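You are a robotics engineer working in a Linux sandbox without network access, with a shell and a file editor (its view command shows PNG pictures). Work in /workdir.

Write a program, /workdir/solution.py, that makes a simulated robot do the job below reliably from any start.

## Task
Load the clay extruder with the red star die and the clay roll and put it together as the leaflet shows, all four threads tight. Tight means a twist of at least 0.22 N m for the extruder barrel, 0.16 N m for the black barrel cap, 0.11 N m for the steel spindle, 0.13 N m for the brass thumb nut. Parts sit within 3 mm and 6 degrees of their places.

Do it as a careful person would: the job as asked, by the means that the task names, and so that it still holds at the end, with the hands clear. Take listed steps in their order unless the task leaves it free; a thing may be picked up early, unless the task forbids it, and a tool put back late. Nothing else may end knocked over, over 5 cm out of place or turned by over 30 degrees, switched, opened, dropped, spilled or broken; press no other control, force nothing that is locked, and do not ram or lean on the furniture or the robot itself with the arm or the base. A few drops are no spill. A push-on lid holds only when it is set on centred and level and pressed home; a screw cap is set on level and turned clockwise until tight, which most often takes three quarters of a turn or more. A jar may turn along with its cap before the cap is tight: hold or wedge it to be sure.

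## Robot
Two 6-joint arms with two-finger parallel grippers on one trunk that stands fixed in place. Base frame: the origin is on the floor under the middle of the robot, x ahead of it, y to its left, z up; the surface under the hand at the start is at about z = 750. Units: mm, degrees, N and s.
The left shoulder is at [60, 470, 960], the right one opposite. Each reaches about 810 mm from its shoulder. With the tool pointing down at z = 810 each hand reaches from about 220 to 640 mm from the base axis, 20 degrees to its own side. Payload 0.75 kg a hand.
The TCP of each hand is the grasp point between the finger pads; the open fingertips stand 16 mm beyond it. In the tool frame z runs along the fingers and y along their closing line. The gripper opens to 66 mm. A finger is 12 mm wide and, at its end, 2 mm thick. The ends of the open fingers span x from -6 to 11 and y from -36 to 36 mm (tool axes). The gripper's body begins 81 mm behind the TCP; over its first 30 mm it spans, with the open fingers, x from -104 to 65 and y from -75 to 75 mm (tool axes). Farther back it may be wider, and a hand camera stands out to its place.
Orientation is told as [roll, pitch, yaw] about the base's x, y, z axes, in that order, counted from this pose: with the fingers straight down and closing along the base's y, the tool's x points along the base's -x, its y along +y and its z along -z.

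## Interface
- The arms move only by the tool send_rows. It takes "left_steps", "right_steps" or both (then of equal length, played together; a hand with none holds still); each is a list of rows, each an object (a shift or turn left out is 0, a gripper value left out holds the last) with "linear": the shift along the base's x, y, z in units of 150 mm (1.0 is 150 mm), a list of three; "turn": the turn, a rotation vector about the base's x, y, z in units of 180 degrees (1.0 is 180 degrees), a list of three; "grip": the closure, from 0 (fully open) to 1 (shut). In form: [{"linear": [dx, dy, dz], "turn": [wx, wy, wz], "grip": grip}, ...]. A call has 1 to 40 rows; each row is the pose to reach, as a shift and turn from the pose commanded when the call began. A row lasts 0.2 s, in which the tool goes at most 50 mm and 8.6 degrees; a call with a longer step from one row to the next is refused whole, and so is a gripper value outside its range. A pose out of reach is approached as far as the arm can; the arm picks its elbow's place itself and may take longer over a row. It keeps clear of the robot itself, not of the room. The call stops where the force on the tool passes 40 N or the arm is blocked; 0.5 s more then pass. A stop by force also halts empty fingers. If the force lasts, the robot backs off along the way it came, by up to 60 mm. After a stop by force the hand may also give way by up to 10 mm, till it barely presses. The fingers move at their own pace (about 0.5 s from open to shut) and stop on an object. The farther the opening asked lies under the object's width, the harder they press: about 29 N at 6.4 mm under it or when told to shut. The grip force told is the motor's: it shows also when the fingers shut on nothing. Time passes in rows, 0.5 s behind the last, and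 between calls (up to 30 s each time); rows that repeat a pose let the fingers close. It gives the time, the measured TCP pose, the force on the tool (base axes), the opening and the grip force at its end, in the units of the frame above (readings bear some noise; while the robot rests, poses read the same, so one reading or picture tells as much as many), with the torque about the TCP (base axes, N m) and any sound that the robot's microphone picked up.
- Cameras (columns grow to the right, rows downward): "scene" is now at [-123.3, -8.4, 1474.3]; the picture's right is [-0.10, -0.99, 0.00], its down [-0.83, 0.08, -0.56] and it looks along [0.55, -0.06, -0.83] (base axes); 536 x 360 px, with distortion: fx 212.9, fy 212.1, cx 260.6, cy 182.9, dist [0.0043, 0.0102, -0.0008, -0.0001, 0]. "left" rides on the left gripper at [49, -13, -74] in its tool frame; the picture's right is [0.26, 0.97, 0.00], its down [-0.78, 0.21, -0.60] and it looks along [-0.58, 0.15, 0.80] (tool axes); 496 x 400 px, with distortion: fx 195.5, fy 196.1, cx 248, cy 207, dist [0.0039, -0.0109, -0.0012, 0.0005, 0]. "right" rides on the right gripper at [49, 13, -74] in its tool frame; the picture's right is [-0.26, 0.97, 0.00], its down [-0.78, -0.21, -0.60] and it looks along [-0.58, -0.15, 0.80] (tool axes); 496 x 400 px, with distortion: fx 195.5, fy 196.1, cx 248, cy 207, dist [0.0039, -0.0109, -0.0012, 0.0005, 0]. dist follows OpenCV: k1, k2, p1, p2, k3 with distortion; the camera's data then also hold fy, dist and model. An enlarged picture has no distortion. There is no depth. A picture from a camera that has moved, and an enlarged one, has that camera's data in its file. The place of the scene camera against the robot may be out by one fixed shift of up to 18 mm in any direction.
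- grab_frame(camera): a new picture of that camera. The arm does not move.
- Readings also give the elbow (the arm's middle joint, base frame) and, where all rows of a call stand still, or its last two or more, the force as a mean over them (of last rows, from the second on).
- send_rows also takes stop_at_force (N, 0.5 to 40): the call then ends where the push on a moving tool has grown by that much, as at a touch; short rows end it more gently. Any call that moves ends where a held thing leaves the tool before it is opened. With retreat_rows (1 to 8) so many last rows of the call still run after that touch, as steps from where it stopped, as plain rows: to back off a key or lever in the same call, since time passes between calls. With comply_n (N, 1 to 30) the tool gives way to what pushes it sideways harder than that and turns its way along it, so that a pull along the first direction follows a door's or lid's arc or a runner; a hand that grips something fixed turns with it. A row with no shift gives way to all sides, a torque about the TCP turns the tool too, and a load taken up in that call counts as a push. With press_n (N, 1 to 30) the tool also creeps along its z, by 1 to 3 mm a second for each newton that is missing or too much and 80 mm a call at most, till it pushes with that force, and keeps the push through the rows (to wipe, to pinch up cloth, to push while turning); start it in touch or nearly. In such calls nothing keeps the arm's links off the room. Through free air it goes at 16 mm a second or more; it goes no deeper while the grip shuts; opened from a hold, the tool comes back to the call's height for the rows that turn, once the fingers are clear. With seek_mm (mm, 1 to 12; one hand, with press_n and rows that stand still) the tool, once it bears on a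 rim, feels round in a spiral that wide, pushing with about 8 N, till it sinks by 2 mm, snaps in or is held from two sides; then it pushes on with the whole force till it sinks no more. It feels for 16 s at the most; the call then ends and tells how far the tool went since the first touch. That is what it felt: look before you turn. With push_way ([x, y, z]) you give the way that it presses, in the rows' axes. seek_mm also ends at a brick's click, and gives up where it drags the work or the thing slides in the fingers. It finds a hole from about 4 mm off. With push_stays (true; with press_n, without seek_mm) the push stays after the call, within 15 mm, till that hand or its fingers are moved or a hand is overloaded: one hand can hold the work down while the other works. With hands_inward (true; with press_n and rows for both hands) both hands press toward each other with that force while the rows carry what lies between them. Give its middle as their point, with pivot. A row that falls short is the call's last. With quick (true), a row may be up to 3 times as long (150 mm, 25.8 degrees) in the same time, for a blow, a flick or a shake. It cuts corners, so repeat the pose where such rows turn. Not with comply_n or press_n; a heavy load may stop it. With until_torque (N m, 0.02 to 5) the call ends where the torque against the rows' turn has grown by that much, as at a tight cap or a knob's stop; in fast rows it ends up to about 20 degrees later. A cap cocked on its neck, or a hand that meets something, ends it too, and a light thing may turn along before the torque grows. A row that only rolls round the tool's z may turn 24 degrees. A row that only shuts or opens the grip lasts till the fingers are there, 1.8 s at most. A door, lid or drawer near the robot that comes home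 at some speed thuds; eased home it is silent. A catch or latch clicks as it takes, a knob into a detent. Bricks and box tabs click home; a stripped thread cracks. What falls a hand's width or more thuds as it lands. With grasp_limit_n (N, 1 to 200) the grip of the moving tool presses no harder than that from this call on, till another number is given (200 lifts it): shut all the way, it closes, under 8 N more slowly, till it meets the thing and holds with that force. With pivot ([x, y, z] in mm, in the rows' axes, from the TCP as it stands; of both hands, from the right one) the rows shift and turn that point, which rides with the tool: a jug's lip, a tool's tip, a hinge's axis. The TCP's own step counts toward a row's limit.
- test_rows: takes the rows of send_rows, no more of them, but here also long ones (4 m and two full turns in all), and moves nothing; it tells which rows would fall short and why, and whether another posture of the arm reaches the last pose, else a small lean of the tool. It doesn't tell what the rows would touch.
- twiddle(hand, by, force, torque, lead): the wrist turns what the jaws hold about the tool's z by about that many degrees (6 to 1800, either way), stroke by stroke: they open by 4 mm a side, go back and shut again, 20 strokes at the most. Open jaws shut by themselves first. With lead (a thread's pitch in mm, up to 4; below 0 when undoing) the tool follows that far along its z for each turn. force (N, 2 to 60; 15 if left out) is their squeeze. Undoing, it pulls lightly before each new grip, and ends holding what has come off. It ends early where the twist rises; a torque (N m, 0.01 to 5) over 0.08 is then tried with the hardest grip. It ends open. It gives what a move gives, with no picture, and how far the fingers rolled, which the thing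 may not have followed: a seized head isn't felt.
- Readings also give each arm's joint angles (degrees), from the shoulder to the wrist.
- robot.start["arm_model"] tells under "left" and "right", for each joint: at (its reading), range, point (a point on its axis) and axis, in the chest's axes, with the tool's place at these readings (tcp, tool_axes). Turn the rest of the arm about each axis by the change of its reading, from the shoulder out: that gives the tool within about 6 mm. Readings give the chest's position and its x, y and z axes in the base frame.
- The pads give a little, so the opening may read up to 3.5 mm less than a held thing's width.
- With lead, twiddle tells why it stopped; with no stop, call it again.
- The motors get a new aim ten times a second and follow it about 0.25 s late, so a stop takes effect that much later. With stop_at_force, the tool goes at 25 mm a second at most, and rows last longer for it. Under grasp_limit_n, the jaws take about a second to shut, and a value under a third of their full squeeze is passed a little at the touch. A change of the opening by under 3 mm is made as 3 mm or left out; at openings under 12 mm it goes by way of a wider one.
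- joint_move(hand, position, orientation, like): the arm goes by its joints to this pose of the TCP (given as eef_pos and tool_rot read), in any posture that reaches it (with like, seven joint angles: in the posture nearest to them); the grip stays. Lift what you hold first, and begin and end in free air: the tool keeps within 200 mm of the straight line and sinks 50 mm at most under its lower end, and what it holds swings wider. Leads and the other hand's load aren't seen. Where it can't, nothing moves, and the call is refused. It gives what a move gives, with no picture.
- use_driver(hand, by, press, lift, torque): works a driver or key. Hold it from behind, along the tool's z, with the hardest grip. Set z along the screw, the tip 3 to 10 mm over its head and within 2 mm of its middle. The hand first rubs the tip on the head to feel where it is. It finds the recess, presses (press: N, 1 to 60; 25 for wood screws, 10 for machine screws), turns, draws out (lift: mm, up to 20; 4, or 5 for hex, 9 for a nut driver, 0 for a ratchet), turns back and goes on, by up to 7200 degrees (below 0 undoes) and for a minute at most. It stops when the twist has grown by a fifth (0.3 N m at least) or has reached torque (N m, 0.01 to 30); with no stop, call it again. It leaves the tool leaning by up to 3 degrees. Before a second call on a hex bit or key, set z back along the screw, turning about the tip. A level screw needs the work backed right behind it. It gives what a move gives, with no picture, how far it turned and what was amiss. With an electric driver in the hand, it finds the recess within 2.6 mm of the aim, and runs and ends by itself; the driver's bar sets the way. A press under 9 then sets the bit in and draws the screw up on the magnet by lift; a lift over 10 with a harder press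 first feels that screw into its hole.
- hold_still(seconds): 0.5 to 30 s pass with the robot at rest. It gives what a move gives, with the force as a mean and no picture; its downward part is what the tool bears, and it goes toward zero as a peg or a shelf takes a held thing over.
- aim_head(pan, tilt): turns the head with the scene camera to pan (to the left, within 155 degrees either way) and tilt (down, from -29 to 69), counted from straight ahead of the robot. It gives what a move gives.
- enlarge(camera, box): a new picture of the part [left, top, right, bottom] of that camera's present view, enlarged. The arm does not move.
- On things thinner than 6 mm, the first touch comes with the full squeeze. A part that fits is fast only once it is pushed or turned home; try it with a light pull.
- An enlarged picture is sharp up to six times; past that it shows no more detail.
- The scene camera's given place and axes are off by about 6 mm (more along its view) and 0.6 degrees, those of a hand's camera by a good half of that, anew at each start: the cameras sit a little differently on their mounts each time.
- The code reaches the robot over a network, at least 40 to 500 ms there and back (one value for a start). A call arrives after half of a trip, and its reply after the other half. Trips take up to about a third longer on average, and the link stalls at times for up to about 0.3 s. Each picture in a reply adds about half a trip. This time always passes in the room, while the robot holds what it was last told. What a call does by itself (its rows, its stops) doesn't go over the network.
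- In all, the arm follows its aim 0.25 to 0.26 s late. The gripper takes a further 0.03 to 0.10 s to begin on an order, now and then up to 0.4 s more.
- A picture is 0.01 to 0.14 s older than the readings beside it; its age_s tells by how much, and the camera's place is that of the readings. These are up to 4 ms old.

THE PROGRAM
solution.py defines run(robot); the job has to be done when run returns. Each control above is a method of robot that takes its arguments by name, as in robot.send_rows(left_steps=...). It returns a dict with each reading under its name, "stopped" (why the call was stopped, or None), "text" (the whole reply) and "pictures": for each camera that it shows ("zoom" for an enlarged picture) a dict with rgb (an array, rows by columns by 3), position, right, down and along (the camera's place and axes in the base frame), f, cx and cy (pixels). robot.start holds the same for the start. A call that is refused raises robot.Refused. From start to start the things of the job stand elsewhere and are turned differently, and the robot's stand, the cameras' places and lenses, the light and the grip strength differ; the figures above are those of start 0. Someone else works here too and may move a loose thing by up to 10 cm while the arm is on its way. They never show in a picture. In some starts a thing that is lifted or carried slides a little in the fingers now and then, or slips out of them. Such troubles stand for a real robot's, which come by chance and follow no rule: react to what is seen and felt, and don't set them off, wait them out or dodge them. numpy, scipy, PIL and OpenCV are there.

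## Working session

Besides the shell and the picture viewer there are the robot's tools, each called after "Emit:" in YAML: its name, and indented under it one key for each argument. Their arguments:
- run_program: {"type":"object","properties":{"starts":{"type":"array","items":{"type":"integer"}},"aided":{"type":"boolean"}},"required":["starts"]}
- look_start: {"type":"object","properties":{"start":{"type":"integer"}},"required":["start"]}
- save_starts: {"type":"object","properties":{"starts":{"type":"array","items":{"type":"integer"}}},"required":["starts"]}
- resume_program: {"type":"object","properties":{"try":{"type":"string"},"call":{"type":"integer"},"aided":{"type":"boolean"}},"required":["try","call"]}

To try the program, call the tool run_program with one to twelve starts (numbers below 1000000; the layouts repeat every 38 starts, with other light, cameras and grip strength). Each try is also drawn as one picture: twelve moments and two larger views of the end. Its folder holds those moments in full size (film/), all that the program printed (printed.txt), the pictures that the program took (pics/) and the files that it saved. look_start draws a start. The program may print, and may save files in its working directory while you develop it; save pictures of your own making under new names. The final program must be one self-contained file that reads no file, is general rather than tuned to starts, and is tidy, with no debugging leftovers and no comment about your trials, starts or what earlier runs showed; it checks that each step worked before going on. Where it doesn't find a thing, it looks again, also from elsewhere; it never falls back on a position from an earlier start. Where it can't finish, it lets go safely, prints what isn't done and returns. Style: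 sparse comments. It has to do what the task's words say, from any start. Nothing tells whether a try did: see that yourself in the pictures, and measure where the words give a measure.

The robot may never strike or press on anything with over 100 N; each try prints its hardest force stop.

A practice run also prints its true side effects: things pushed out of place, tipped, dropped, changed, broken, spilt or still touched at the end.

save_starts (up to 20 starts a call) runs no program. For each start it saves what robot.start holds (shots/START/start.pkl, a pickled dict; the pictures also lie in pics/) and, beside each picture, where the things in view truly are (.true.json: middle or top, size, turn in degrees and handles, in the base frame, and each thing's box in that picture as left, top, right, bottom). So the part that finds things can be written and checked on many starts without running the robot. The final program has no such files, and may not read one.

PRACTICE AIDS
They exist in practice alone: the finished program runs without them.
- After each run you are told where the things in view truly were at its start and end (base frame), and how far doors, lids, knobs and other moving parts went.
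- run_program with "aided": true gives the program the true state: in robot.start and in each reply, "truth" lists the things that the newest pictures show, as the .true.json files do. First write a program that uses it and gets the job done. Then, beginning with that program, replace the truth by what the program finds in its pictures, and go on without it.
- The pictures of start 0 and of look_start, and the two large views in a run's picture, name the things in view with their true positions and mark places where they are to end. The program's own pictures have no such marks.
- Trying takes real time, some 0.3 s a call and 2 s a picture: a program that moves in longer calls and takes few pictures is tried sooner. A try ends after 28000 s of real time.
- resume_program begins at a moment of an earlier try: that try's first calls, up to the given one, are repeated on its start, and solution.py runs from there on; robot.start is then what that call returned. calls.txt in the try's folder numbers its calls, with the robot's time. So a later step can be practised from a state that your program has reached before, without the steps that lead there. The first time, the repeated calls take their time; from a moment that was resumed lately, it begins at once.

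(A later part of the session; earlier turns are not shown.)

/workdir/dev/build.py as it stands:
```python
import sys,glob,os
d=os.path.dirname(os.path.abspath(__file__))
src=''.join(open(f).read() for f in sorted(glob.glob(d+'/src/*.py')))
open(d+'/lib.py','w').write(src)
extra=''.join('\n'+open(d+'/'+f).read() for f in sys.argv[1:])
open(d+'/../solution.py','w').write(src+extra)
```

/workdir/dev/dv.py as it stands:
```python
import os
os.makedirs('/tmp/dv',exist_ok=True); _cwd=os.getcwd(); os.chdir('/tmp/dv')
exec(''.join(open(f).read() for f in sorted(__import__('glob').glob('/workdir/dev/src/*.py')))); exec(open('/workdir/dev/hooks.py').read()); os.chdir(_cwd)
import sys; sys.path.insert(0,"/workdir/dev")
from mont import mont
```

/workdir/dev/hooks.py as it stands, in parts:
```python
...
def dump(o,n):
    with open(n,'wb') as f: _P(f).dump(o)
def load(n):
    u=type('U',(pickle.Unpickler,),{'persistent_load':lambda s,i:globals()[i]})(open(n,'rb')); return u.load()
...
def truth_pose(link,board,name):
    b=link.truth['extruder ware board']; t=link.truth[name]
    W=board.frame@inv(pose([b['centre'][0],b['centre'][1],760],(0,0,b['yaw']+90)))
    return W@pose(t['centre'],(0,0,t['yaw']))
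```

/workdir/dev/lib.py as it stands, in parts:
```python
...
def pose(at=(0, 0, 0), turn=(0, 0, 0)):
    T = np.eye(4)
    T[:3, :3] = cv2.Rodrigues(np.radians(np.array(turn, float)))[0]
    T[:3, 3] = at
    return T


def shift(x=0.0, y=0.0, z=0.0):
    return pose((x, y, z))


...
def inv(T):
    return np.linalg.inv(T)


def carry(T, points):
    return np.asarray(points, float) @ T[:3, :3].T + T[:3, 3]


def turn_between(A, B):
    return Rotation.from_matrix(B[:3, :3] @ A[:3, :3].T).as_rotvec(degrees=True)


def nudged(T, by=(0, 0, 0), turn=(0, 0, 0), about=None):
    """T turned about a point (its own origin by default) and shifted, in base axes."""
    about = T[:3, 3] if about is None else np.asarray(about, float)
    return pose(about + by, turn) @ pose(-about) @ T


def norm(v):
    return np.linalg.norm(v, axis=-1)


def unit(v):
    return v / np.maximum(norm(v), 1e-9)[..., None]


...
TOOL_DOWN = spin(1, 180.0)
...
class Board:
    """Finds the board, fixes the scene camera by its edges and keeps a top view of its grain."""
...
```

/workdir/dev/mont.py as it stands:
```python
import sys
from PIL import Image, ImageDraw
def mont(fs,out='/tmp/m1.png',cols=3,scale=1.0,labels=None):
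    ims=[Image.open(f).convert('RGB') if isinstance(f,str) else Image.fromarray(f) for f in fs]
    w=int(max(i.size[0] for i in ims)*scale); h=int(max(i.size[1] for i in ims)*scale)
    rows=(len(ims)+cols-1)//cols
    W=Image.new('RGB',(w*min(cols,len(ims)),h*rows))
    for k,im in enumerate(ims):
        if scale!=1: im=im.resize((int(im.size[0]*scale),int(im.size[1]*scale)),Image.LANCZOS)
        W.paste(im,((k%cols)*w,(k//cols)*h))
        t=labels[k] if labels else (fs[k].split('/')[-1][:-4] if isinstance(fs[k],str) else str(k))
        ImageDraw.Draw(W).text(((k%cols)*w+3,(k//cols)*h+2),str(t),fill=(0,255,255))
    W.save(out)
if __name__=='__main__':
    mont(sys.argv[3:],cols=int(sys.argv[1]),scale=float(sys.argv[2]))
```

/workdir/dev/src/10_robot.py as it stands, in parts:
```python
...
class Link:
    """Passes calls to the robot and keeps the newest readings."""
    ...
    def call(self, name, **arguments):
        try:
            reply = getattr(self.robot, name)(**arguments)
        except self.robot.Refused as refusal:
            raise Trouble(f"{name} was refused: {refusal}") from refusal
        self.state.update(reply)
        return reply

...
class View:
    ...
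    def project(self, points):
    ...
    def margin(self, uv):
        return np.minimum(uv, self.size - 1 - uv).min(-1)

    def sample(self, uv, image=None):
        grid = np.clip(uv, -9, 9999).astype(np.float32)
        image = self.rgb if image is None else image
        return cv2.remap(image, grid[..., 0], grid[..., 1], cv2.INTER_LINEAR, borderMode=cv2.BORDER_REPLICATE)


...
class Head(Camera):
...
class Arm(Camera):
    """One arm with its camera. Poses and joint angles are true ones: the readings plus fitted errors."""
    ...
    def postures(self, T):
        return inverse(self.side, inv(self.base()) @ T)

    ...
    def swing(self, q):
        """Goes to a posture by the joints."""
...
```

View /tmp/m1.png

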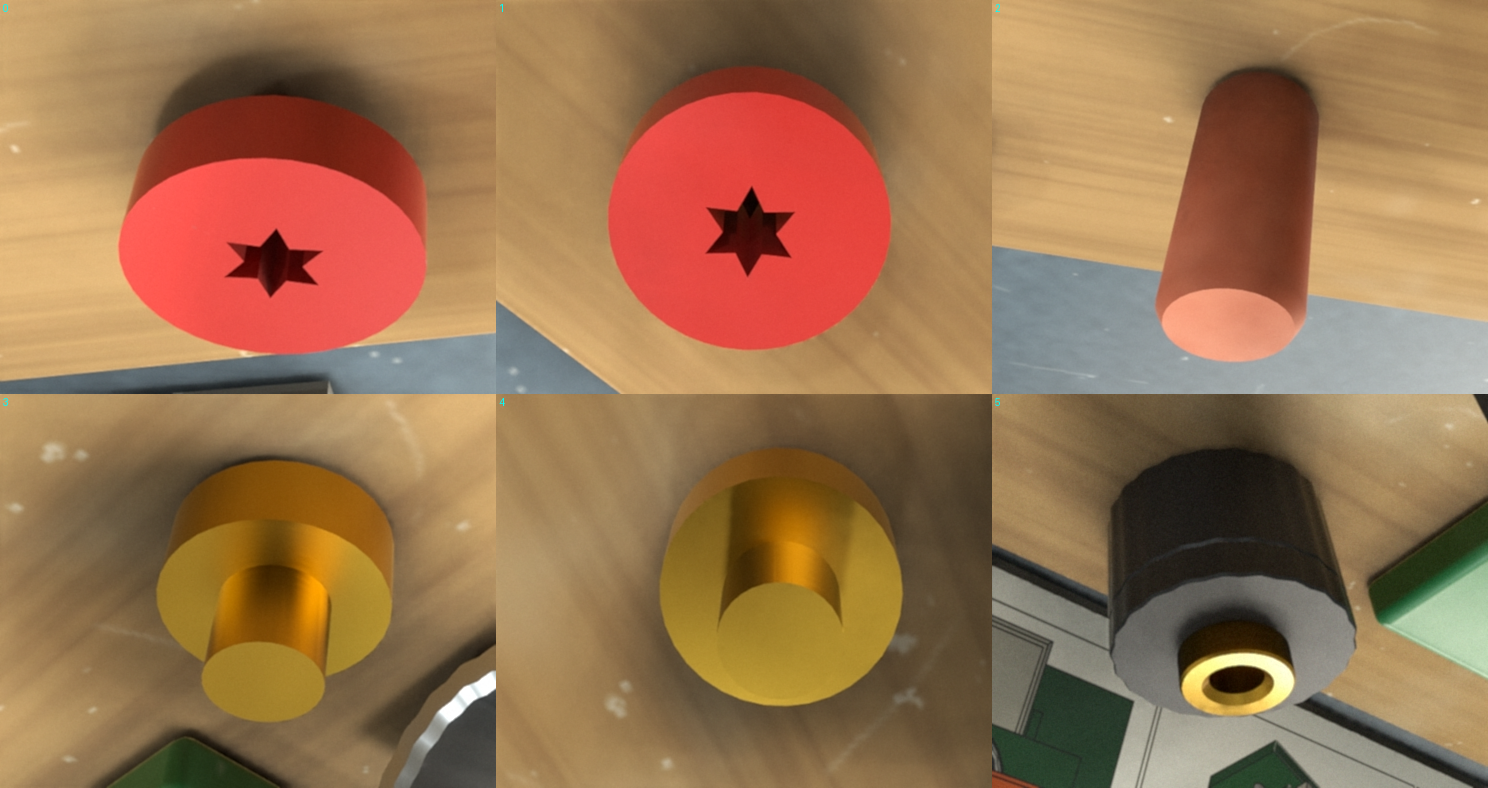

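```bash
cd /workdir/dev; cat > t8.py <<'E'
def park(arm):
    arm.swing(arm.postures(shift(300,470*arm.side,1020)@TOOL_DOWN)[0])
def run(robot):
    link=Link(robot); head=Head(link); L,R=Arm(link,'left'),Arm(link,'right')
    park(L); park(R); link.call('aim_head',pan=0,tilt=50)
    board=Board(head); board.grid=None
    dump((link,head,L,R,board),'tiles.pkl')
E
python3 build.py hooks.py t8.py
```

```text
(no output)
```

Emit:
run_program:
  starts: [0,1,2,3,4,7,8,9,11,13,16,18]
  aided: true

```text
start 0: the program ran to its end; ended at 6 s after 12 calls; force stops 0; side effects: none; picture: runs/012_start0/film.png
truly, at the start (base frame, mm): extruder stand middle [500.0, 30.0, 797.0], turned -90.0 degrees; red star die middle [268.0, 109.0, 760.0], turned 124.0 degrees; red clay roll middle [421.0, 201.0, 788.0], turned 33.0 degrees; brass piston middle [267.0, 322.0, 767.0], turned -178.0 degrees; orange handle bar middle [378.0, -221.0, 766.0], turned 76.0 degrees; white catch slide middle [351.0, -46.0, 768.0], turned -105.0 degrees; extruder barrel middle [486.0, 363.0, 783.0], turned -162.0 degrees; black barrel cap middle [472.0, -307.0, 780.0], turned -117.0 degrees; steel spindle middle [299.0, -248.0, 775.0], turned 30.0 degrees; brass thumb nut middle [478.0, -207.0, 766.0], turned -12.0 degrees; extruder ware board middle [440.0, 30.0, 763.0], turned -90.0 degrees; blue round die middle [345.0, 190.0, 769.0], turned -90.0 degrees; yellow square die middle [345.0, 340.0, 769.0], turned -90.0 degrees; extruder leaflet middle [718.0, -8.0, 883.0], turned -89.0 degrees
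truly, at the end (base frame, mm): extruder stand middle [500.0, 30.0, 797.0], turned -90.0 degrees; red star die middle [268.0, 109.0, 760.0], turned 124.0 degrees; red clay roll middle [421.0, 201.0, 788.0], turned 33.0 degrees; brass piston middle [267.0, 322.0, 767.0], turned -178.0 degrees; orange handle bar middle [378.0, -221.0, 766.0], turned 76.0 degrees; white catch slide middle [351.0, -46.0, 768.0], turned -105.0 degrees; extruder barrel middle [486.0, 363.0, 783.0], turned -162.0 degrees; black barrel cap middle [472.0, -307.0, 780.0], turned -117.0 degrees; steel spindle middle [299.0, -248.0, 775.0], turned 30.0 degrees; brass thumb nut middle [478.0, -207.0, 766.0], turned -12.0 degrees; yellow square die middle [345.0, 340.0, 769.0], turned -90.0 degrees; blue round die middle [345.0, 190.0, 769.0], turned -90.0 degrees

start 1: the program ran to its end; ended at 6 s after 12 calls; force stops 0; side effects: none; picture: runs/012_start1/film.png
truly, at the start (base frame, mm): extruder stand middle [550.0, -20.0, 797.0], turned -90.0 degrees; red star die middle [319.0, 232.0, 760.0], turned 125.0 degrees; red clay roll middle [408.0, 84.0, 788.0], turned -77.0 degrees; brass piston middle [580.0, 257.0, 772.0], turned 107.0 degrees; orange handle bar middle [521.0, -329.0, 766.0], turned -85.0 degrees; white catch slide middle [576.0, 136.0, 768.0], turned 50.0 degrees; extruder barrel middle [470.0, 309.0, 783.0], turned -14.0 degrees; black barrel cap middle [499.0, -164.0, 780.0], turned 7.0 degrees; steel spindle middle [604.0, -314.0, 775.0], turned 105.0 degrees; brass thumb nut middle [336.0, -131.0, 766.0], turned 54.0 degrees; blue round die middle [395.0, 140.0, 769.0], turned -90.0 degrees; yellow square die middle [395.0, 290.0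, 769.0], turned -90.0 degrees; extruder ware board middle [490.0, -20.0, 763.0], turned -90.0 degrees; extruder leaflet middle [774.0, -4.0, 883.0], turned -92.0 degrees
truly, at the end (base frame, mm): extruder stand middle [550.0, -20.0, 797.0], turned -90.0 degrees; red star die middle [319.0, 232.0, 760.0], turned 125.0 degrees; red clay roll middle [408.0, 84.0, 788.0], turned -77.0 degrees; brass piston middle [580.0, 257.0, 772.0], turned 107.0 degrees; orange handle bar middle [521.0, -329.0, 766.0], turned -85.0 degrees; white catch slide middle [576.0, 136.0, 768.0], turned 50.0 degrees; extruder barrel middle [470.0, 309.0, 783.0], turned -14.0 degrees; black barrel cap middle [499.0, -164.0, 780.0], turned 7.0 degrees; steel spindle middle [604.0, -314.0, 775.0], turned 105.0 degrees; brass thumb nut middle [336.0, -131.0, 766.0], turned 54.0 degrees; yellow square die middle [395.0, 290.0, 769.0], turned -90.0 degrees; blue round die middle [395.0, 140.0, 769.0], turned -90.0 degrees

start 2: the program ran to its end; ended at 7 s after 12 calls; force stops 0; side effects: none; picture: runs/012_start2/film.png
truly, at the start (base frame, mm): extruder stand middle [500.0, -70.0, 797.0], turned -90.0 degrees; red star die middle [494.0, 162.0, 769.0], turned 94.0 degrees; red clay roll middle [562.0, 145.0, 788.0], turned 17.0 degrees; brass piston middle [417.0, 236.0, 772.0], turned 147.0 degrees; orange handle bar middle [411.0, -317.0, 766.0], turned -142.0 degrees; white catch slide middle [345.0, -70.0, 768.0], turned 0.0 degrees; extruder barrel middle [484.0, 59.0, 783.0], turned -123.0 degrees; black barrel cap middle [508.0, -387.0, 780.0], turned 11.0 degrees; steel spindle middle [289.0, -181.0, 775.0], turned 139.0 degrees; brass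 thumb nut middle [270.0, -10.0, 762.0], turned 107.0 degrees; blue round die middle [345.0, 90.0, 769.0], turned -90.0 degrees; extruder ware board middle [440.0, -70.0, 763.0], turned -90.0 degrees; yellow square die middle [345.0, 240.0, 769.0], turned -90.0 degrees; extruder leaflet middle [736.0, -43.0, 883.0], turned -92.0 degrees
truly, at the end (base frame, mm): extruder stand middle [500.0, -70.0, 797.0], turned -90.0 degrees; red star die middle [494.0, 162.0, 769.0], turned 94.0 degrees; red clay roll middle [562.0, 145.0, 788.0], turned 17.0 degrees; brass piston middle [417.0, 236.0, 772.0], turned 147.0 degrees; orange handle bar middle [411.0, -317.0, 766.0], turned -142.0 degrees; white catch slide middle [345.0, -70.0, 768.0], turned 0.0 degrees; extruder barrel middle [484.0, 59.0, 783.0], turned -123.0 degrees; black barrel cap middle [508.0, -387.0, 780.0], turned 11.0 degrees; steel spindle middle [289.0, -181.0, 775.0], turned 139.0 degrees; brass thumb nut middle [270.0, -10.0, 762.0], turned 107.0 degrees; yellow square die middle [345.0, 240.0, 769.0], turned -90.0 degrees

start 3: the program ran to its end; ended at 10 s after 12 calls; force stops 0; side effects: none; picture: runs/012_start3/film.png
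truly, at the start (base frame, mm): extruder stand middle [500.0, 130.0, 797.0], turned -90.0 degrees; red star die middle [559.0, 427.0, 769.0], turned -148.0 degrees; red clay roll middle [554.0, 364.0, 788.0], turned -116.0 degrees; brass piston middle [356.0, 366.0, 772.0], turned -43.0 degrees; orange handle bar middle [491.0, -115.0, 766.0], turned -93.0 degrees; white catch slide middle [361.0, 194.0, 768.0], turned 153.0 degrees; extruder barrel middle [537.0, 256.0, 783.0], turned -128.0 degrees; black barrel cap middle [284.0, 39.0, 780.0], turned -122.0 degrees; steel spindle middle [424.0, -179.0, 775.0], turned 121.0 degrees; brass thumb nut middle [461.0, 5.0, 766.0], turned 81.0 degrees; blue round die middle [345.0, 290.0, 769.0], turned -90.0 degrees; extruder ware board middle [440.0, 130.0, 763.0], turned -90.0 degrees; yellow square die middle [345.0, 440.0, 769.0], turned -90.0 degrees
truly, at the end (base frame, mm): extruder stand middle [500.0, 130.0, 797.0], turned -90.0 degrees; red star die middle [559.0, 427.0, 769.0], turned -148.0 degrees; red clay roll middle [554.0, 364.0, 788.0], turned -116.0 degrees; brass piston middle [356.0, 366.0, 772.0], turned -43.0 degrees; orange handle bar middle [491.0, -115.0, 766.0], turned -93.0 degrees; white catch slide middle [361.0, 194.0, 768.0], turned 153.0 degrees; extruder barrel middle [537.0, 256.0, 783.0], turned -128.0 degrees; black barrel cap middle [284.0, 39.0, 780.0], turned -122.0 degrees; steel spindle middle [424.0, -179.0, 775.0], turned 121.0 degrees; brass thumb nut middle [461.0, 5.0, 766.0], turned 81.0 degrees; yellow square die middle [345.0, 440.0, 769.0], turned -90.0 degrees; blue round die middle [345.0, 290.0, 769.0], turned -90.0 degrees

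start 4: the program ran to its end; ended at 9 s after 12 calls; force stops 0; side effects: none; picture: runs/012_start4/film.png
truly, at the start (base frame, mm): extruder stand middle [500.0, 30.0, 797.0], turned -90.0 degrees; red star die middle [522.0, 343.0, 769.0], turned -101.0 degrees; red clay roll middle [541.0, 254.0, 788.0], turned 113.0 degrees; brass piston middle [269.0, 239.0, 767.0], turned -92.0 degrees; orange handle bar middle [511.0, -202.0, 766.0], turned -155.0 degrees; white catch slide middle [310.0, 50.0, 768.0], turned 141.0 degrees; extruder barrel middle [449.0, 281.0, 783.0], turned -31.0 degrees; black barrel cap middle [496.0, -323.0, 780.0], turned 31.0 degrees; steel spindle middle [484.0, -83.0, 775.0], turned -37.0 degrees; brass thumb nut middle [389.0, -60.0, 766.0], turned -93.0 degrees; extruder ware board middle [440.0, 30.0, 763.0], turned -90.0 degrees; blue round die middle [345.0, 190.0, 769.0], turned -90.0 degrees; yellow square die middle [345.0, 340.0, 769.0], turned -90.0 degrees; extruder leaflet middle [721.0, -14.0, 883.0], turned -94.0 degrees
truly, at the end (base frame, mm): extruder stand middle [500.0, 30.0, 797.0], turned -90.0 degrees; red star die middle [522.0, 343.0, 769.0], turned -101.0 degrees; red clay roll middle [541.0, 254.0, 788.0], turned 113.0 degrees; brass piston middle [269.0, 239.0, 767.0], turned -92.0 degrees; orange handle bar middle [511.0, -202.0, 766.0], turned -155.0 degrees; white catch slide middle [310.0, 50.0, 768.0], turned 141.0 degrees; extruder barrel middle [449.0, 281.0, 783.0], turned -31.0 degrees; black barrel cap middle [496.0, -323.0, 780.0], turned 31.0 degrees; steel spindle middle [484.0, -83.0, 775.0], turned -37.0 degrees; brass thumb nut middle [389.0, -60.0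, 766.0], turned -93.0 degrees; yellow square die middle [345.0, 340.0, 769.0], turned -90.0 degrees; blue round die middle [345.0, 190.0, 769.0], turned -90.0 degrees

start 7: the program ran to its end; ended at 6 s after 12 calls; force stops 0; side effects: none; picture: runs/012_start7/film.png
truly, at the start (base frame, mm): extruder stand middle [477.0, -37.0, 797.0], turned 77.0 degrees; red star die middle [397.0, 293.0, 769.0], turned -37.0 degrees; red clay roll middle [557.0, 253.0, 788.0], turned -156.0 degrees; brass piston middle [315.0, 140.0, 772.0], turned 31.0 degrees; orange handle bar middle [303.0, -239.0, 766.0], turned -104.0 degrees; white catch slide middle [467.0, 196.0, 768.0], turned 94.0 degrees; extruder barrel middle [408.0, 380.0, 783.0], turned 118.0 degrees; black barrel cap middle [553.0, -291.0, 780.0], turned 174.0 degrees; steel spindle middle [537.0, -173.0, 775.0], turned 115.0 degrees; brass thumb nut middle [387.0, -188.0, 766.0], turned -34.0 degrees; blue round die middle [335.0, 196.0, 769.0], turned -89.0 degrees; yellow square die middle [333.0, 346.0, 769.0], turned -89.0 degrees; extruder ware board middle [432.0, 37.0, 763.0], turned -89.0 degrees; extruder leaflet middle [731.0, 47.0, 883.0], turned -96.0 degrees
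truly, at the end (base frame, mm): extruder stand middle [477.0, -37.0, 797.0], turned 77.0 degrees; red star die middle [397.0, 293.0, 769.0], turned -37.0 degrees; red clay roll middle [557.0, 253.0, 788.0], turned -156.0 degrees; brass piston middle [315.0, 140.0, 772.0], turned 31.0 degrees; orange handle bar middle [303.0, -239.0, 766.0], turned -104.0 degrees; white catch slide middle [467.0, 196.0, 768.0], turned 94.0 degrees; extruder barrel middle [408.0, 380.0, 783.0], turned 118.0 degrees; black barrel cap middle [553.0, -291.0, 780.0], turned 174.0 degrees; steel spindle middle [537.0, -173.0, 775.0], turned 115.0 degrees; brass thumb nut middle [387.0, -188.0, 766.0], turned -34.0 degrees; yellow square die middle [333.0, 346.0, 769.0], turned -89.0 degrees; blue round die middle [335.0, 196.0, 769.0], turned -89.0 degrees

start 8: the program ran to its end; ended at 8 s after 12 calls; force stops 0; side effects: none; picture: runs/012_start8/film.png
truly, at the start (base frame, mm): extruder stand middle [550.0, 80.0, 797.0], turned -90.0 degrees; red star die middle [482.0, 272.0, 769.0], turned 27.0 degrees; red clay roll middle [473.0, 375.0, 788.0], turned -66.0 degrees; brass piston middle [553.0, 249.0, 772.0], turned -123.0 degrees; orange handle bar middle [475.0, -254.0, 766.0], turned -146.0 degrees; white catch slide middle [456.0, -133.0, 768.0], turned -78.0 degrees; extruder barrel middle [552.0, 417.0, 783.0], turned 71.0 degrees; black barrel cap middle [317.0, -186.0, 777.0], turned 119.0 degrees; steel spindle middle [556.0, -48.0, 775.0], turned 46.0 degrees; brass thumb nut middle [320.0, -94.0, 762.0], turned -53.0 degrees; yellow square die middle [395.0, 390.0, 769.0], turned -90.0 degrees; blue round die middle [395.0, 240.0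, 769.0], turned -90.0 degrees; extruder ware board middle [490.0, 80.0, 763.0], turned -90.0 degrees; extruder leaflet middle [764.0, 135.0, 883.0], turned -89.0 degrees
truly, at the end (base frame, mm): extruder stand middle [550.0, 80.0, 797.0], turned -90.0 degrees; red star die middle [482.0, 272.0, 769.0], turned 27.0 degrees; red clay roll middle [473.0, 375.0, 788.0], turned -66.0 degrees; brass piston middle [553.0, 249.0, 772.0], turned -123.0 degrees; orange handle bar middle [475.0, -254.0, 766.0], turned -146.0 degrees; white catch slide middle [456.0, -133.0, 768.0], turned -78.0 degrees; extruder barrel middle [552.0, 417.0, 783.0], turned 71.0 degrees; black barrel cap middle [317.0, -186.0, 777.0], turned 119.0 degrees; steel spindle middle [556.0, -48.0, 775.0], turned 46.0 degrees; brass thumb nut middle [320.0, -94.0, 762.0], turned -53.0 degrees; yellow square die middle [395.0, 390.0, 769.0], turned -90.0 degrees; blue round die middle [395.0, 240.0, 769.0], turned -90.0 degrees

start 9: the program ran to its end; ended at 7 s after 12 calls; force stops 0; side effects: none; picture: runs/012_start9/film.png
truly, at the start (base frame, mm): extruder stand middle [550.0, 80.0, 797.0], turned -90.0 degrees; red star die middle [463.0, 338.0, 769.0], turned 107.0 degrees; red clay roll middle [588.0, -58.0, 788.0], turned -47.0 degrees; brass piston middle [360.0, 329.0, 772.0], turned -102.0 degrees; orange handle bar middle [614.0, -276.0, 766.0], turned 54.0 degrees; white catch slide middle [376.0, 4.0, 768.0], turned 115.0 degrees; extruder barrel middle [479.0, 422.0, 783.0], turned -34.0 degrees; black barrel cap middle [338.0, -198.0, 780.0], turned -152.0 degrees; steel spindle middle [526.0, -151.0, 775.0], turned -37.0 degrees; brass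 thumb nut middle [468.0, -208.0, 766.0], turned 8.0 degrees; blue round die middle [395.0, 240.0, 769.0], turned -90.0 degrees; extruder ware board middle [490.0, 80.0, 763.0], turned -90.0 degrees; yellow square die middle [395.0, 390.0, 769.0], turned -90.0 degrees
truly, at the end (base frame, mm): extruder stand middle [550.0, 80.0, 797.0], turned -90.0 degrees; red star die middle [463.0, 338.0, 769.0], turned 107.0 degrees; red clay roll middle [588.0, -58.0, 788.0], turned -47.0 degrees; brass piston middle [360.0, 329.0, 772.0], turned -102.0 degrees; orange handle bar middle [614.0, -276.0, 766.0], turned 54.0 degrees; white catch slide middle [376.0, 4.0, 768.0], turned 115.0 degrees; extruder barrel middle [479.0, 422.0, 783.0], turned -34.0 degrees; black barrel cap middle [338.0, -198.0, 780.0], turned -152.0 degrees; steel spindle middle [526.0, -151.0, 775.0], turned -37.0 degrees; brass thumb nut middle [468.0, -208.0, 766.0], turned 8.0 degrees; yellow square die middle [395.0, 390.0, 769.0], turned -90.0 degrees; blue round die middle [395.0, 240.0, 769.0], turned -90.0 degrees

start 11: the program ran to its end; ended at 8 s after 12 calls; force stops 0; side effects: none; picture: runs/012_start11/film.png
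truly, at the start (base frame, mm): extruder stand middle [442.0, -337.0, 797.0], turned -169.0 degrees; red star die middle [458.0, 114.0, 769.0], turned 125.0 degrees; red clay roll middle [274.0, -90.0, 788.0], turned 94.0 degrees; brass piston middle [405.0, 185.0, 772.0], turned -35.0 degrees; orange handle bar middle [312.0, -177.0, 766.0], turned -77.0 degrees; white catch slide middle [344.0, 45.0, 768.0], turned -152.0 degrees; extruder barrel middle [545.0, 257.0, 783.0], turned 90.0 degrees; black barrel cap middle [485.0, -217.0, 780.0], turned -106.0 degrees; steel spindle middle [375.0, -151.0, 775.0], turned 139.0 degrees; brass thumb nut middle [376.0, -222.0, 766.0], turned -6.0 degrees; blue round die middle [331.0, 138.0, 769.0], turned -89.0 degrees; extruder ware board middle [428.0, -21.0, 763.0], turned -89.0 degrees; yellow square die middle [330.0, 288.0, 769.0], turned -89.0 degrees; extruder leaflet middle [727.0, 17.0, 883.0], turned -95.0 degrees
truly, at the end (base frame, mm): extruder stand middle [442.0, -337.0, 797.0], turned -169.0 degrees; red star die middle [458.0, 114.0, 769.0], turned 125.0 degrees; red clay roll middle [274.0, -90.0, 788.0], turned 94.0 degrees; brass piston middle [405.0, 185.0, 772.0], turned -35.0 degrees; orange handle bar middle [312.0, -177.0, 766.0], turned -77.0 degrees; white catch slide middle [344.0, 45.0, 768.0], turned -152.0 degrees; extruder barrel middle [545.0, 257.0, 783.0], turned 90.0 degrees; black barrel cap middle [485.0, -217.0, 780.0], turned -106.0 degrees; steel spindle middle [375.0, -151.0, 775.0], turned 139.0 degrees; brass thumb nut middle [376.0, -222.0, 766.0], turned -6.0 degrees; yellow square die middle [330.0, 288.0, 769.0], turned -89.0 degrees; blue round die middle [331.0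, 138.0, 769.0], turned -89.0 degrees

start 13: the program ran to its end; ended at 10 s after 12 calls; force stops 0; side effects: none; picture: runs/012_start13/film.png
truly, at the start (base frame, mm): extruder stand middle [514.0, 102.0, 797.0], turned -73.0 degrees; red star die middle [445.0, 347.0, 769.0], turned -68.0 degrees; red clay roll middle [457.0, -95.0, 788.0], turned 14.0 degrees; brass piston middle [340.0, 249.0, 772.0], turned -41.0 degrees; orange handle bar middle [437.0, -291.0, 766.0], turned 162.0 degrees; white catch slide middle [360.0, -40.0, 768.0], turned -94.0 degrees; extruder barrel middle [517.0, 365.0, 783.0], turned 100.0 degrees; black barrel cap middle [388.0, -127.0, 780.0], turned 175.0 degrees; steel spindle middle [584.0, -288.0, 775.0], turned -19.0 degrees; brass thumb nut middle [475.0, -157.0, 766.0], turned -70.0 degrees; blue round die middle [345.0, 190.0, 769.0], turned -90.0 degrees; extruder ware board middle [440.0, 30.0, 763.0], turned -90.0 degrees; yellow square die middle [345.0, 340.0, 769.0], turned -90.0 degrees; extruder leaflet middle [737.0, 69.0, 883.0], turned -91.0 degrees
truly, at the end (base frame, mm): extruder stand middle [514.0, 102.0, 797.0], turned -73.0 degrees; red star die middle [445.0, 347.0, 769.0], turned -68.0 degrees; red clay roll middle [457.0, -95.0, 788.0], turned 14.0 degrees; brass piston middle [340.0, 249.0, 772.0], turned -41.0 degrees; orange handle bar middle [437.0, -291.0, 766.0], turned 162.0 degrees; white catch slide middle [360.0, -40.0, 768.0], turned -94.0 degrees; extruder barrel middle [517.0, 365.0, 783.0], turned 100.0 degrees; black barrel cap middle [388.0, -127.0, 780.0], turned 175.0 degrees; steel spindle middle [584.0, -288.0, 775.0], turned -19.0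 degrees; brass thumb nut middle [475.0, -157.0, 766.0], turned -70.0 degrees; yellow square die middle [345.0, 340.0, 769.0], turned -90.0 degrees; blue round die middle [345.0, 190.0, 769.0], turned -90.0 degrees

start 16: the program ran to its end; ended at 11 s after 12 calls; force stops 0; side effects: none; picture: runs/012_start16/film.png
truly, at the start (base frame, mm): extruder stand middle [600.0, 30.0, 797.0], turned -90.0 degrees; red star die middle [366.0, 251.0, 760.0], turned 138.0 degrees; red clay roll middle [501.0, 336.0, 788.0], turned 102.0 degrees; brass piston middle [649.0, 194.0, 772.0], turned -16.0 degrees; orange handle bar middle [412.0, -206.0, 766.0], turned 163.0 degrees; white catch slide middle [460.0, 84.0, 768.0], turned -22.0 degrees; extruder barrel middle [610.0, 253.0, 783.0], turned -90.0 degrees; black barrel cap middle [514.0, -106.0, 780.0], turned -69.0 degrees; steel spindle middle [726.0, -267.0, 765.0], turned 105.0 degrees; brass thumb nut middle [368.0, -2.0, 762.0], turned -91.0 degrees; blue round die middle [445.0, 190.0, 769.0], turned -90.0 degrees; yellow square die middle [445.0, 340.0, 769.0], turned -90.0 degrees; extruder ware board middle [540.0, 30.0, 763.0], turned -90.0 degrees
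truly, at the end (base frame, mm): extruder stand middle [600.0, 30.0, 797.0], turned -90.0 degrees; red star die middle [366.0, 251.0, 760.0], turned 138.0 degrees; red clay roll middle [501.0, 336.0, 788.0], turned 102.0 degrees; brass piston middle [649.0, 194.0, 772.0], turned -16.0 degrees; orange handle bar middle [412.0, -206.0, 766.0], turned 163.0 degrees; white catch slide middle [460.0, 84.0, 768.0], turned -22.0 degrees; extruder barrel middle [610.0, 253.0, 783.0], turned -90.0 degrees; black barrel cap middle [514.0, -106.0, 780.0], turned -69.0 degrees; steel spindle middle [726.0, -267.0, 765.0], turned 105.0 degrees; brass thumb nut middle [368.0, -2.0, 762.0], turned -91.0 degrees; yellow square die middle [445.0, 340.0, 769.0], turned -90.0 degrees; blue round die middle [445.0, 190.0, 769.0], turned -90.0 degrees

start 18: the program ran to its end; ended at 8 s after 12 calls; force stops 0; side effects: none; picture: runs/012_start18/film.png
truly, at the start (base frame, mm): extruder stand middle [550.0, -20.0, 797.0], turned -90.0 degrees; red star die middle [453.0, 166.0, 769.0], turned -61.0 degrees; red clay roll middle [492.0, 323.0, 788.0], turned -90.0 degrees; brass piston middle [509.0, 265.0, 772.0], turned -100.0 degrees; orange handle bar middle [441.0, -226.0, 766.0], turned -35.0 degrees; white catch slide middle [402.0, -102.0, 768.0], turned -13.0 degrees; extruder barrel middle [402.0, 37.0, 783.0], turned 78.0 degrees; black barrel cap middle [683.0, -302.0, 770.0], turned -156.0 degrees; steel spindle middle [344.0, -282.0, 775.0], turned -4.0 degrees; brass thumb nut middle [453.0, -318.0, 766.0], turned -12.0 degrees; blue round die middle [395.0, 140.0, 769.0], turned -90.0 degrees; yellow square die middle [395.0, 290.0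, 769.0], turned -90.0 degrees; extruder ware board middle [490.0, -20.0, 763.0], turned -90.0 degrees
truly, at the end (base frame, mm): extruder stand middle [550.0, -20.0, 797.0], turned -90.0 degrees; red star die middle [453.0, 166.0, 769.0], turned -61.0 degrees; red clay roll middle [492.0, 323.0, 788.0], turned -90.0 degrees; brass piston middle [509.0, 265.0, 772.0], turned -100.0 degrees; orange handle bar middle [441.0, -226.0, 766.0], turned -35.0 degrees; white catch slide middle [402.0, -102.0, 768.0], turned -13.0 degrees; extruder barrel middle [402.0, 37.0, 783.0], turned 78.0 degrees; black barrel cap middle [683.0, -302.0, 770.0], turned -156.0 degrees; steel spindle middle [344.0, -282.0, 775.0], turned -4.0 degrees; brass thumb nut middle [453.0, -318.0, 766.0], turned -12.0 degrees; yellow square die middle [395.0, 290.0, 769.0], turned -90.0 degrees; blue round die middle [395.0, 140.0, 769.0], turned -90.0 degrees
```

```bash
ls /workdir/runs
```

```text
002_start0
003_start0
004_start0
005_start0
005_start6
006_start0
007_start0
007_start6
008_start6
009_start6
010_start6
011_start6
012_start0
012_start1
012_start11
012_start13
012_start16
012_start18
012_start2
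012_start3
012_start4
012_start7
012_start8
012_start9
```

```bash
cd /workdir/dev; cat > src/30_shapes.py <<'E'


# ---------------------------------------------------------------- shapes and their edges in pictures

def circle(radius, z, count=None, x=0.0):
    count = count or int(np.clip(radius * 2.4, 16, 48))
    a = np.linspace(0, 2 * np.pi, count, endpoint=False)
    return np.c_[x + radius * np.cos(a), radius * np.sin(a), np.full(count, z), -np.sin(a), np.cos(a), 0 * a]


def segment(a, b, step=4.0):
    a, b = np.array(a, float), np.array(b, float)
    count = int(np.clip(norm(b - a) / step, 3, 16))
    return np.c_[a + np.outer((np.arange(count) + 0.5) / count, b - a), np.tile(unit(b - a), (count, 1))]


def rectangle(x0, x1, y0, y1, z):
    corners = [(x0, y0, z), (x1, y0, z), (x1, y1, z), (x0, y1, z)]
    return np.concatenate([segment(corners[k - 1], corners[k]) for k in range(4)])


class Solid:
    """A union of convex pieces, each given by its corner points."""

    def __init__(self, pieces):
        self.pieces = [np.array(piece, float) for piece in pieces]
        planes = [np.unique(ConvexHull(piece).equations.round(5), axis=0) for piece in self.pieces]
        self.starts = np.cumsum([0] + [len(p) for p in planes[:-1]])
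        self.planes = np.concatenate(planes)
        self.corners = np.concatenate(self.pieces)
        self.middle = (self.corners.min(0) + self.corners.max(0)) / 2
        self.radius = norm(self.corners - self.middle).max()

    def gap(self, points):
        """A lower bound of each point's distance; negative inside."""
        heights = points @ self.planes[:, :3].T + self.planes[:, 3]
        return np.maximum.reduceat(heights, self.starts, axis=-1).min(-1)

    def hides(self, points, eye, grow=-0.15):
        near, far = (p @ self.planes[:, :3].T + self.planes[:, 3] - grow for p in (points, eye))
        cut = near / np.where(near == far, 1e-9, near - far)
        enter = np.maximum.reduceat(np.where(near > 0, np.where(far > 0, 2, cut), 0), self.starts, axis=-1)
        leave = np.minimum.reduceat(np.where(far > 0, cut, 1), self.starts, axis=-1)
        return (enter < leave).any(-1)


def drum_corners(radius, low, high, x=0.0):
    return np.r_[circle(radius, low, 20, x), circle(radius, high, 20, x)][:, :3]


def block_corners(*limits):
    return np.array(list(itertools.product(limits[:2], limits[2:4], limits[4:])), float)


class Shape(Solid):
    """Drums (radius, low, high, x) and blocks (x0, x1, y0, y1, z0, z1), with further edges drawn on them."""

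    def __init__(self, drums=(), blocks=(), marks=(), rims=True):
        self.drums = [tuple(drum) + (0.0,) * (4 - len(drum)) for drum in drums]
        super().__init__([drum_corners(*drum) for drum in self.drums] + [block_corners(*b) for b in blocks])
        edges = list(marks)
        for radius, low, high, x in self.drums if rims else ():
            edges += [circle(radius, low, x=x), circle(radius, high, x=x)]
        for x0, x1, y0, y1, z0, z1 in blocks:
            edges += [rectangle(x0, x1, y0, y1, z0), rectangle(x0, x1, y0, y1, z1)]
            edges += [segment((x, y, z0), (x, y, z1)) for x in (x0, x1) for y in (y0, y1) if z1 - z0 > 9]
        self.edges = np.concatenate(edges)
        self.skin = self.spread_points(0.8)

    def spread_points(self, inset, step=4.0):
        """Points just under the surface."""
        low, high = self.corners.min(0), self.corners.max(0)
        step = max(step, self.radius / 11)
        axes = [np.linspace(a + inset, b - inset, int((b - a) / step) + 2) for a, b in zip(low, high)]
        points = np.stack(np.meshgrid(*axes), -1).reshape(-1, 3)
        gap = self.gap(points)
        return points[(gap < -inset / 2) & (gap > -step)]

    def outline(self, eye):
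        """The edge points that can be seen from there, with their directions."""
        edges = [self.edges]
        for radius, low, high, x in self.drums:
            d = eye[:2] - [x, 0]
            if norm(d) > radius + 1:
                for a in np.arctan2(d[1], d[0]) + np.array([-1, 1]) * np.arccos(radius / norm(d)):
                    foot = [x + radius * np.cos(a), radius * np.sin(a)]
                    edges.append(segment(foot + [low], foot + [high], 2.5))
        edges = np.concatenate(edges)
        return edges[~self.hides(edges[:, :3], eye)]


def in_sight(view, points, screens):
    """Which points are in the picture and not behind one of the screens, each a solid and its pose."""
    free = (view.margin(view.project(points)) > 3) & ((points - view.eye) @ view.pose[:3, 2] > 5)
    for solid, T in screens:
        if free.any():
            back = inv(T)
            free[free] = ~solid.hides(carry(back, points[free]), carry(back, view.eye), grow=0.8)
    return free


def drawn(shape, T, view, screens=()):
    """Visible edge points in the shape's frame, their pixels, and the edges' normals in the picture."""
    edges = shape.outline(carry(inv(T), view.eye))
    edges = edges[in_sight(view, carry(T, edges[:, :3]), screens)]
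    uv = view.project(carry(T, edges[:, :3]))
    along = unit(view.project(carry(T, edges[:, :3] + 0.1 * edges[:, 3:])) - uv)
    return edges[:, :3], uv, along[:, ::-1] * [1, -1]


def pixels_per_mm(view, point):
    return view.focal[0] / max((point - view.eye) @ view.pose[:3, 2], 10)


def shading(view):
    """Brightness and colour channels in which a step of 1 is a clear edge."""
    if not hasattr(view, "shading"):
        log = np.log(cv2.GaussianBlur(view.rgb.astype(np.float32), (0, 0), 0.7) + 25)
        view.shading = np.dstack([5 * log.mean(2), 9 * (log[..., 0] - log[..., 1]), 7 * (log[..., 1] - log[..., 2])])
    return view.shading


def nearest_edges(view, uv, normals, reach):
    """Offset along each normal to the likeliest edge, and that edge's strength between 0 and 1."""
    offsets = np.arange(-np.ceil(reach) - 5, np.ceil(reach) + 5.1, 0.5)
    line = uv[:, None] + normals[:, None] * offsets[:, None]
    aside = 1.5 * normals[:, None, ::-1] * [1, -1]
    profile = sum(view.sample(line + k * aside, shading(view)) for k in (-1, 0, 1)) / 3
    sharp, soft = (gaussian_filter1d(profile, s, axis=1, order=1, mode="nearest") for s in (1.4, 7.0))
    step = norm(sharp - 0.7 * soft) * 9
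    middle, before, after = step[:, 1:-1], step[:, :-2], step[:, 2:]
    strength = middle / (middle + 0.5) * ((middle >= before) & (middle >= after)) * (np.abs(offsets[1:-1]) <= reach)
    best = (strength * np.exp(-0.7 * (offsets[1:-1] / reach) ** 2)).argmax(1)
    b, m, a, s = (v[np.arange(len(uv)), best] for v in (before, middle, after, strength))
    return offsets[1:-1][best] + 0.25 * np.clip((b - a) / np.minimum(b - 2 * m + a, -1e-6), -1, 1), s


def fit_shape(shape, T, sights, spread, reaches=(2.0, 1.2, 0.7, 0.4), prior=None):
    """Fits a pose to edges. Sights are (view, screens); spread holds the prior's turns and shifts.

    Returns the pose and the share of the visible edges that the pictures bear out."""
    prior = T if prior is None else prior
    support = 0.0
    for reach in reaches:
        found = []
        for view, screens in sights:
            points, uv, normals = drawn(shape, T, view, screens)
            if len(points) > 5:
                scale = pixels_per_mm(view, carry(T, shape.middle))
                offset, strength = nearest_edges(view, uv, normals, max(reach * scale, 1.5))
                found.append((view, points, normals, np.sum(uv * normals, 1) + offset, strength,
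                              max(reach * scale / 3, 0.5)))
        if not found:
            return T, 0.0
        for _ in range(4):
            centre = carry(T, shape.middle)
            H = np.diag(1 / np.square(spread))
            g = H @ np.r_[turn_between(T, prior), carry(prior, shape.middle) - centre]
            hits = []
            for view, points, normals, target, strength, noise in found:
                world = carry(T, points)
                uv = view.project(world)
                slope = np.stack([np.sum((view.project(world + 0.1 * d) - uv) * normals, 1) for d in np.eye(3)], 1) * 10
                J, r = np.c_[np.cross(world - centre, slope) * np.pi / 180, slope], target - np.sum(uv * normals, 1)
                weighted = J * (strength / (1 + (r / noise) ** 2) ** 2 / (2 * noise) ** 2)[:, None]
                H, g = H + weighted.T @ J, g + weighted.T @ r
                hits.append(np.minimum(1.6 * strength, 1) * (np.abs(r) < 2.2 * noise))
            x = np.linalg.solve(H, g)
            T, support = nudged(T, x[3:], x[:3], centre), np.concatenate(hits).mean()
    return T, support
E
cat >> hooks.py <<'E'
def overlay(view,items,scale=1,screens=()):
    im=cv2.resize(view.rgb,None,fx=scale,fy=scale,interpolation=cv2.INTER_CUBIC)
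    for k,(shape,T) in enumerate(items):
        _,uv,n=drawn(shape,T,view,screens)
        for p in (uv+.5)*scale-.5: cv2.circle(im,(int(p[0]*16),int(p[1]*16)),18,[(0,255,255),(255,0,255),(0,255,0)][k%3],-1,cv2.LINE_AA,4)
    return im
E
cat > meas.py <<'E'
exec(open('dv.py').read())
V,frame,truth,L,R=load('/workdir/runs/011_start6/views.pkl')
class O: pass
link=O(); link.truth=truth; board=O(); board.frame=frame
V=[v for n,v in V]
def measure(make,p,T,views,fixed=(),spread=(.3,.3,.01,5,5,.7),reaches=(3,2,1.2,.8,.5,.4),name=''):
    keys=[k for k in p if k not in fixed]; p=dict(p); nv=len(views); Ts=[T]*nv; T0=T
    spread=np.array(spread,float); x=np.r_[np.zeros(6+3*nv),[p[k] for k in keys]]; x0=x.copy()
    def un(x):
        q=dict(p); q.update(zip(keys,x[6+3*nv:])); return q,[nudged(T0,x[3:6]+x[6+3*i:9+3*i],x[:3]) for i in range(nv)]
    for reach in reaches:
        q,Ts=un(x); sh=make(**q); F=[]
        for v,T in zip(views,Ts):
            eye=carry(inv(T),v.eye); keep=sh.hides; sh.hides=lambda a,b,grow=0:np.zeros(len(a),bool); e=sh.outline(eye); sh.hides=keep
            m=~sh.hides(e[:,:3],eye)&in_sight(v,carry(T,e[:,:3]),()); e=e[m]
            uv=v.project(carry(T,e[:,:3])); n=unit(v.project(carry(T,e[:,:3]+.1*e[:,3:]))-uv)[:,::-1]*[1,-1]
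            sc=pixels_per_mm(v,T[:3,3]); o,s=nearest_edges(v,uv,n,max(1.5,reach*sc)); F.append((m,n,(uv*n).sum(1)+o,s,max(.5,reach*sc/3)))
        def res(x):
            q,Ts=un(x); sh=make(**q); sh.hides=lambda a,b,grow=0:np.zeros(len(a),bool); r=[]
            for v,T,(m,n,t,s,no) in zip(views,Ts,F):
                e=sh.outline(carry(inv(T),v.eye))[m]; r.append(((v.project(carry(T,e[:,:3]))*n).sum(1)-t)*s/no)
            return np.r_[np.concatenate(r),x[:6]/spread,x[6:6+3*nv]/.4,(x-x0)[6+3*nv:]/4]
        x=least_squares(res,x,loss='cauchy',f_scale=.7,max_nfev=12).x
    q,Ts=un(x); print(name,{k:round(float(v),2) for k,v in q.items()},'pose',x[:6],x[6:6+3*nv])
    return [overlay(v,[(make(**q),T)]) for v,T in zip(views,Ts)]
_c0,_s0=circle,segment
def circle(radius,z,count=None,x=0.): return _c0(radius,z,count or 48,x)
def segment(a,b,step=4.):
    a,b=np.array(a,float),np.array(b,float); c=14
    return np.c_[a+np.outer((np.arange(c)+.5)/c,b-a),np.tile(unit(b-a),(c,1))]
Shape.spread_points=lambda *a:None
def foot(name):
    T=truth_pose(link,board,name); T[2,3]=760; return T
E
cat > /tmp/a.py <<'E'
exec(open('meas.py').read())
ims=[]
ims+=measure(lambda r,a,h,s:Shape([(r,a,h),(s,0,a)]),dict(r=18.5,a=8,h=18,s=9),foot('red star die'),V[0:2],fixed=['h'],name='die')
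ims+=measure(lambda r,c,h,a:Shape([(r,a,h-a)],marks=[circle(c,h),circle(c,0)],rims=False),dict(r=14,c=12,h=56,a=2),foot('red clay roll'),V[2:3],fixed=['h'],name='clay')
ims+=measure(lambda r,a,h,s:Shape([(r,0,a),(s,a,h)]),dict(r=14.5,a=10,h=24,s=7),foot('brass piston'),V[3:5],fixed=['h'],name='piston')
ims+=measure(lambda r,a,h,s,b,c,d:Shape([(r,0,a),(s,a,h)],marks=[circle(b,h),circle(c,h-d+1.5)]),dict(r=24,a=32,h=40,s=10,b=6.5,c=5,d=1.5),foot('black barrel cap'),V[14:15],fixed=['h','d'],name='cap')
ims+=measure(lambda r,h,b:Shape([(r,0,h)],marks=[circle(b,h)]),dict(r=13.3,h=13,b=3.3),foot('brass thumb nut'),V[15:17],name='nut')
ims+=measure(lambda r,h,b:Shape([(r,0,h)],marks=[circle(b,h)]),dict(r=13,h=16,b=6.5),frame@shift(100,-260,0),V[22:24],name='socket',reaches=(6,4,3,2,1,.6,.4))
ims+=measure(lambda l,w,h,s:Shape(blocks=[(-l,l,-w,w,0,h)],marks=[rectangle(-s,s,-s,s,h)]),dict(l=55,w=11,h=12,s=5),foot('orange handle bar'),V[20:22],name='handle',fixed=['l'],spread=(.3,.3,1,5,5,.7))
mont(ims,cols=4)
E
python3 /tmp/a.py
```

```text
die {'r': 18.63, 'a': 7.93, 'h': 18.0, 's': 9.0} pose [ 0.11 -0.17  0.    0.35  0.34  0.35] [ 0.48  0.03  0.12 -0.16 -0.03 -0.03]
clay {'r': 13.81, 'c': 12.05, 'h': 56.0, 'a': 1.98} pose [ 0.04 -0.15  0.    0.44  0.51  0.99] [0.   0.   0.07]
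piston {'r': 15.23, 'a': 11.32, 'h': 24.0, 's': 7.42} pose [-0.34 -0.07  0.   -0.69 -3.04 -4.5 ] [ 4.84 -1.88  0.04 -0.02  0.03 -1.41]
cap {'r': 24.68, 'a': 32.91, 'h': 40.0, 's': 11.04, 'b': 6.85, 'c': 5.72, 'd': 1.5} pose [-0.69  0.83  0.    1.97  2.08 -1.84] [ 0.01  0.01 -0.04]
nut {'r': 13.2, 'h': 12.84, 'b': 3.21} pose [ 0.18  0.76 -0.    0.11 -0.12  0.04] [ 0.11  0.2  -0.15 -0.11 -0.2   0.43]
socket {'r': 13.02, 'h': 14.74, 'b': 5.35} pose [-0.12  0.53  0.    0.5  -0.12  0.04] [ 0.24  0.25 -0.1  -0.22 -0.28  0.12]
handle {'l': 55.0, 'w': 10.68, 'h': 12.92, 's': 5.31} pose [ 1.72  0.07 -0.04 -0.11  0.44 -0.07] [ 0.83 -0.12 -0.41 -0.1   0.12  0.13]
```

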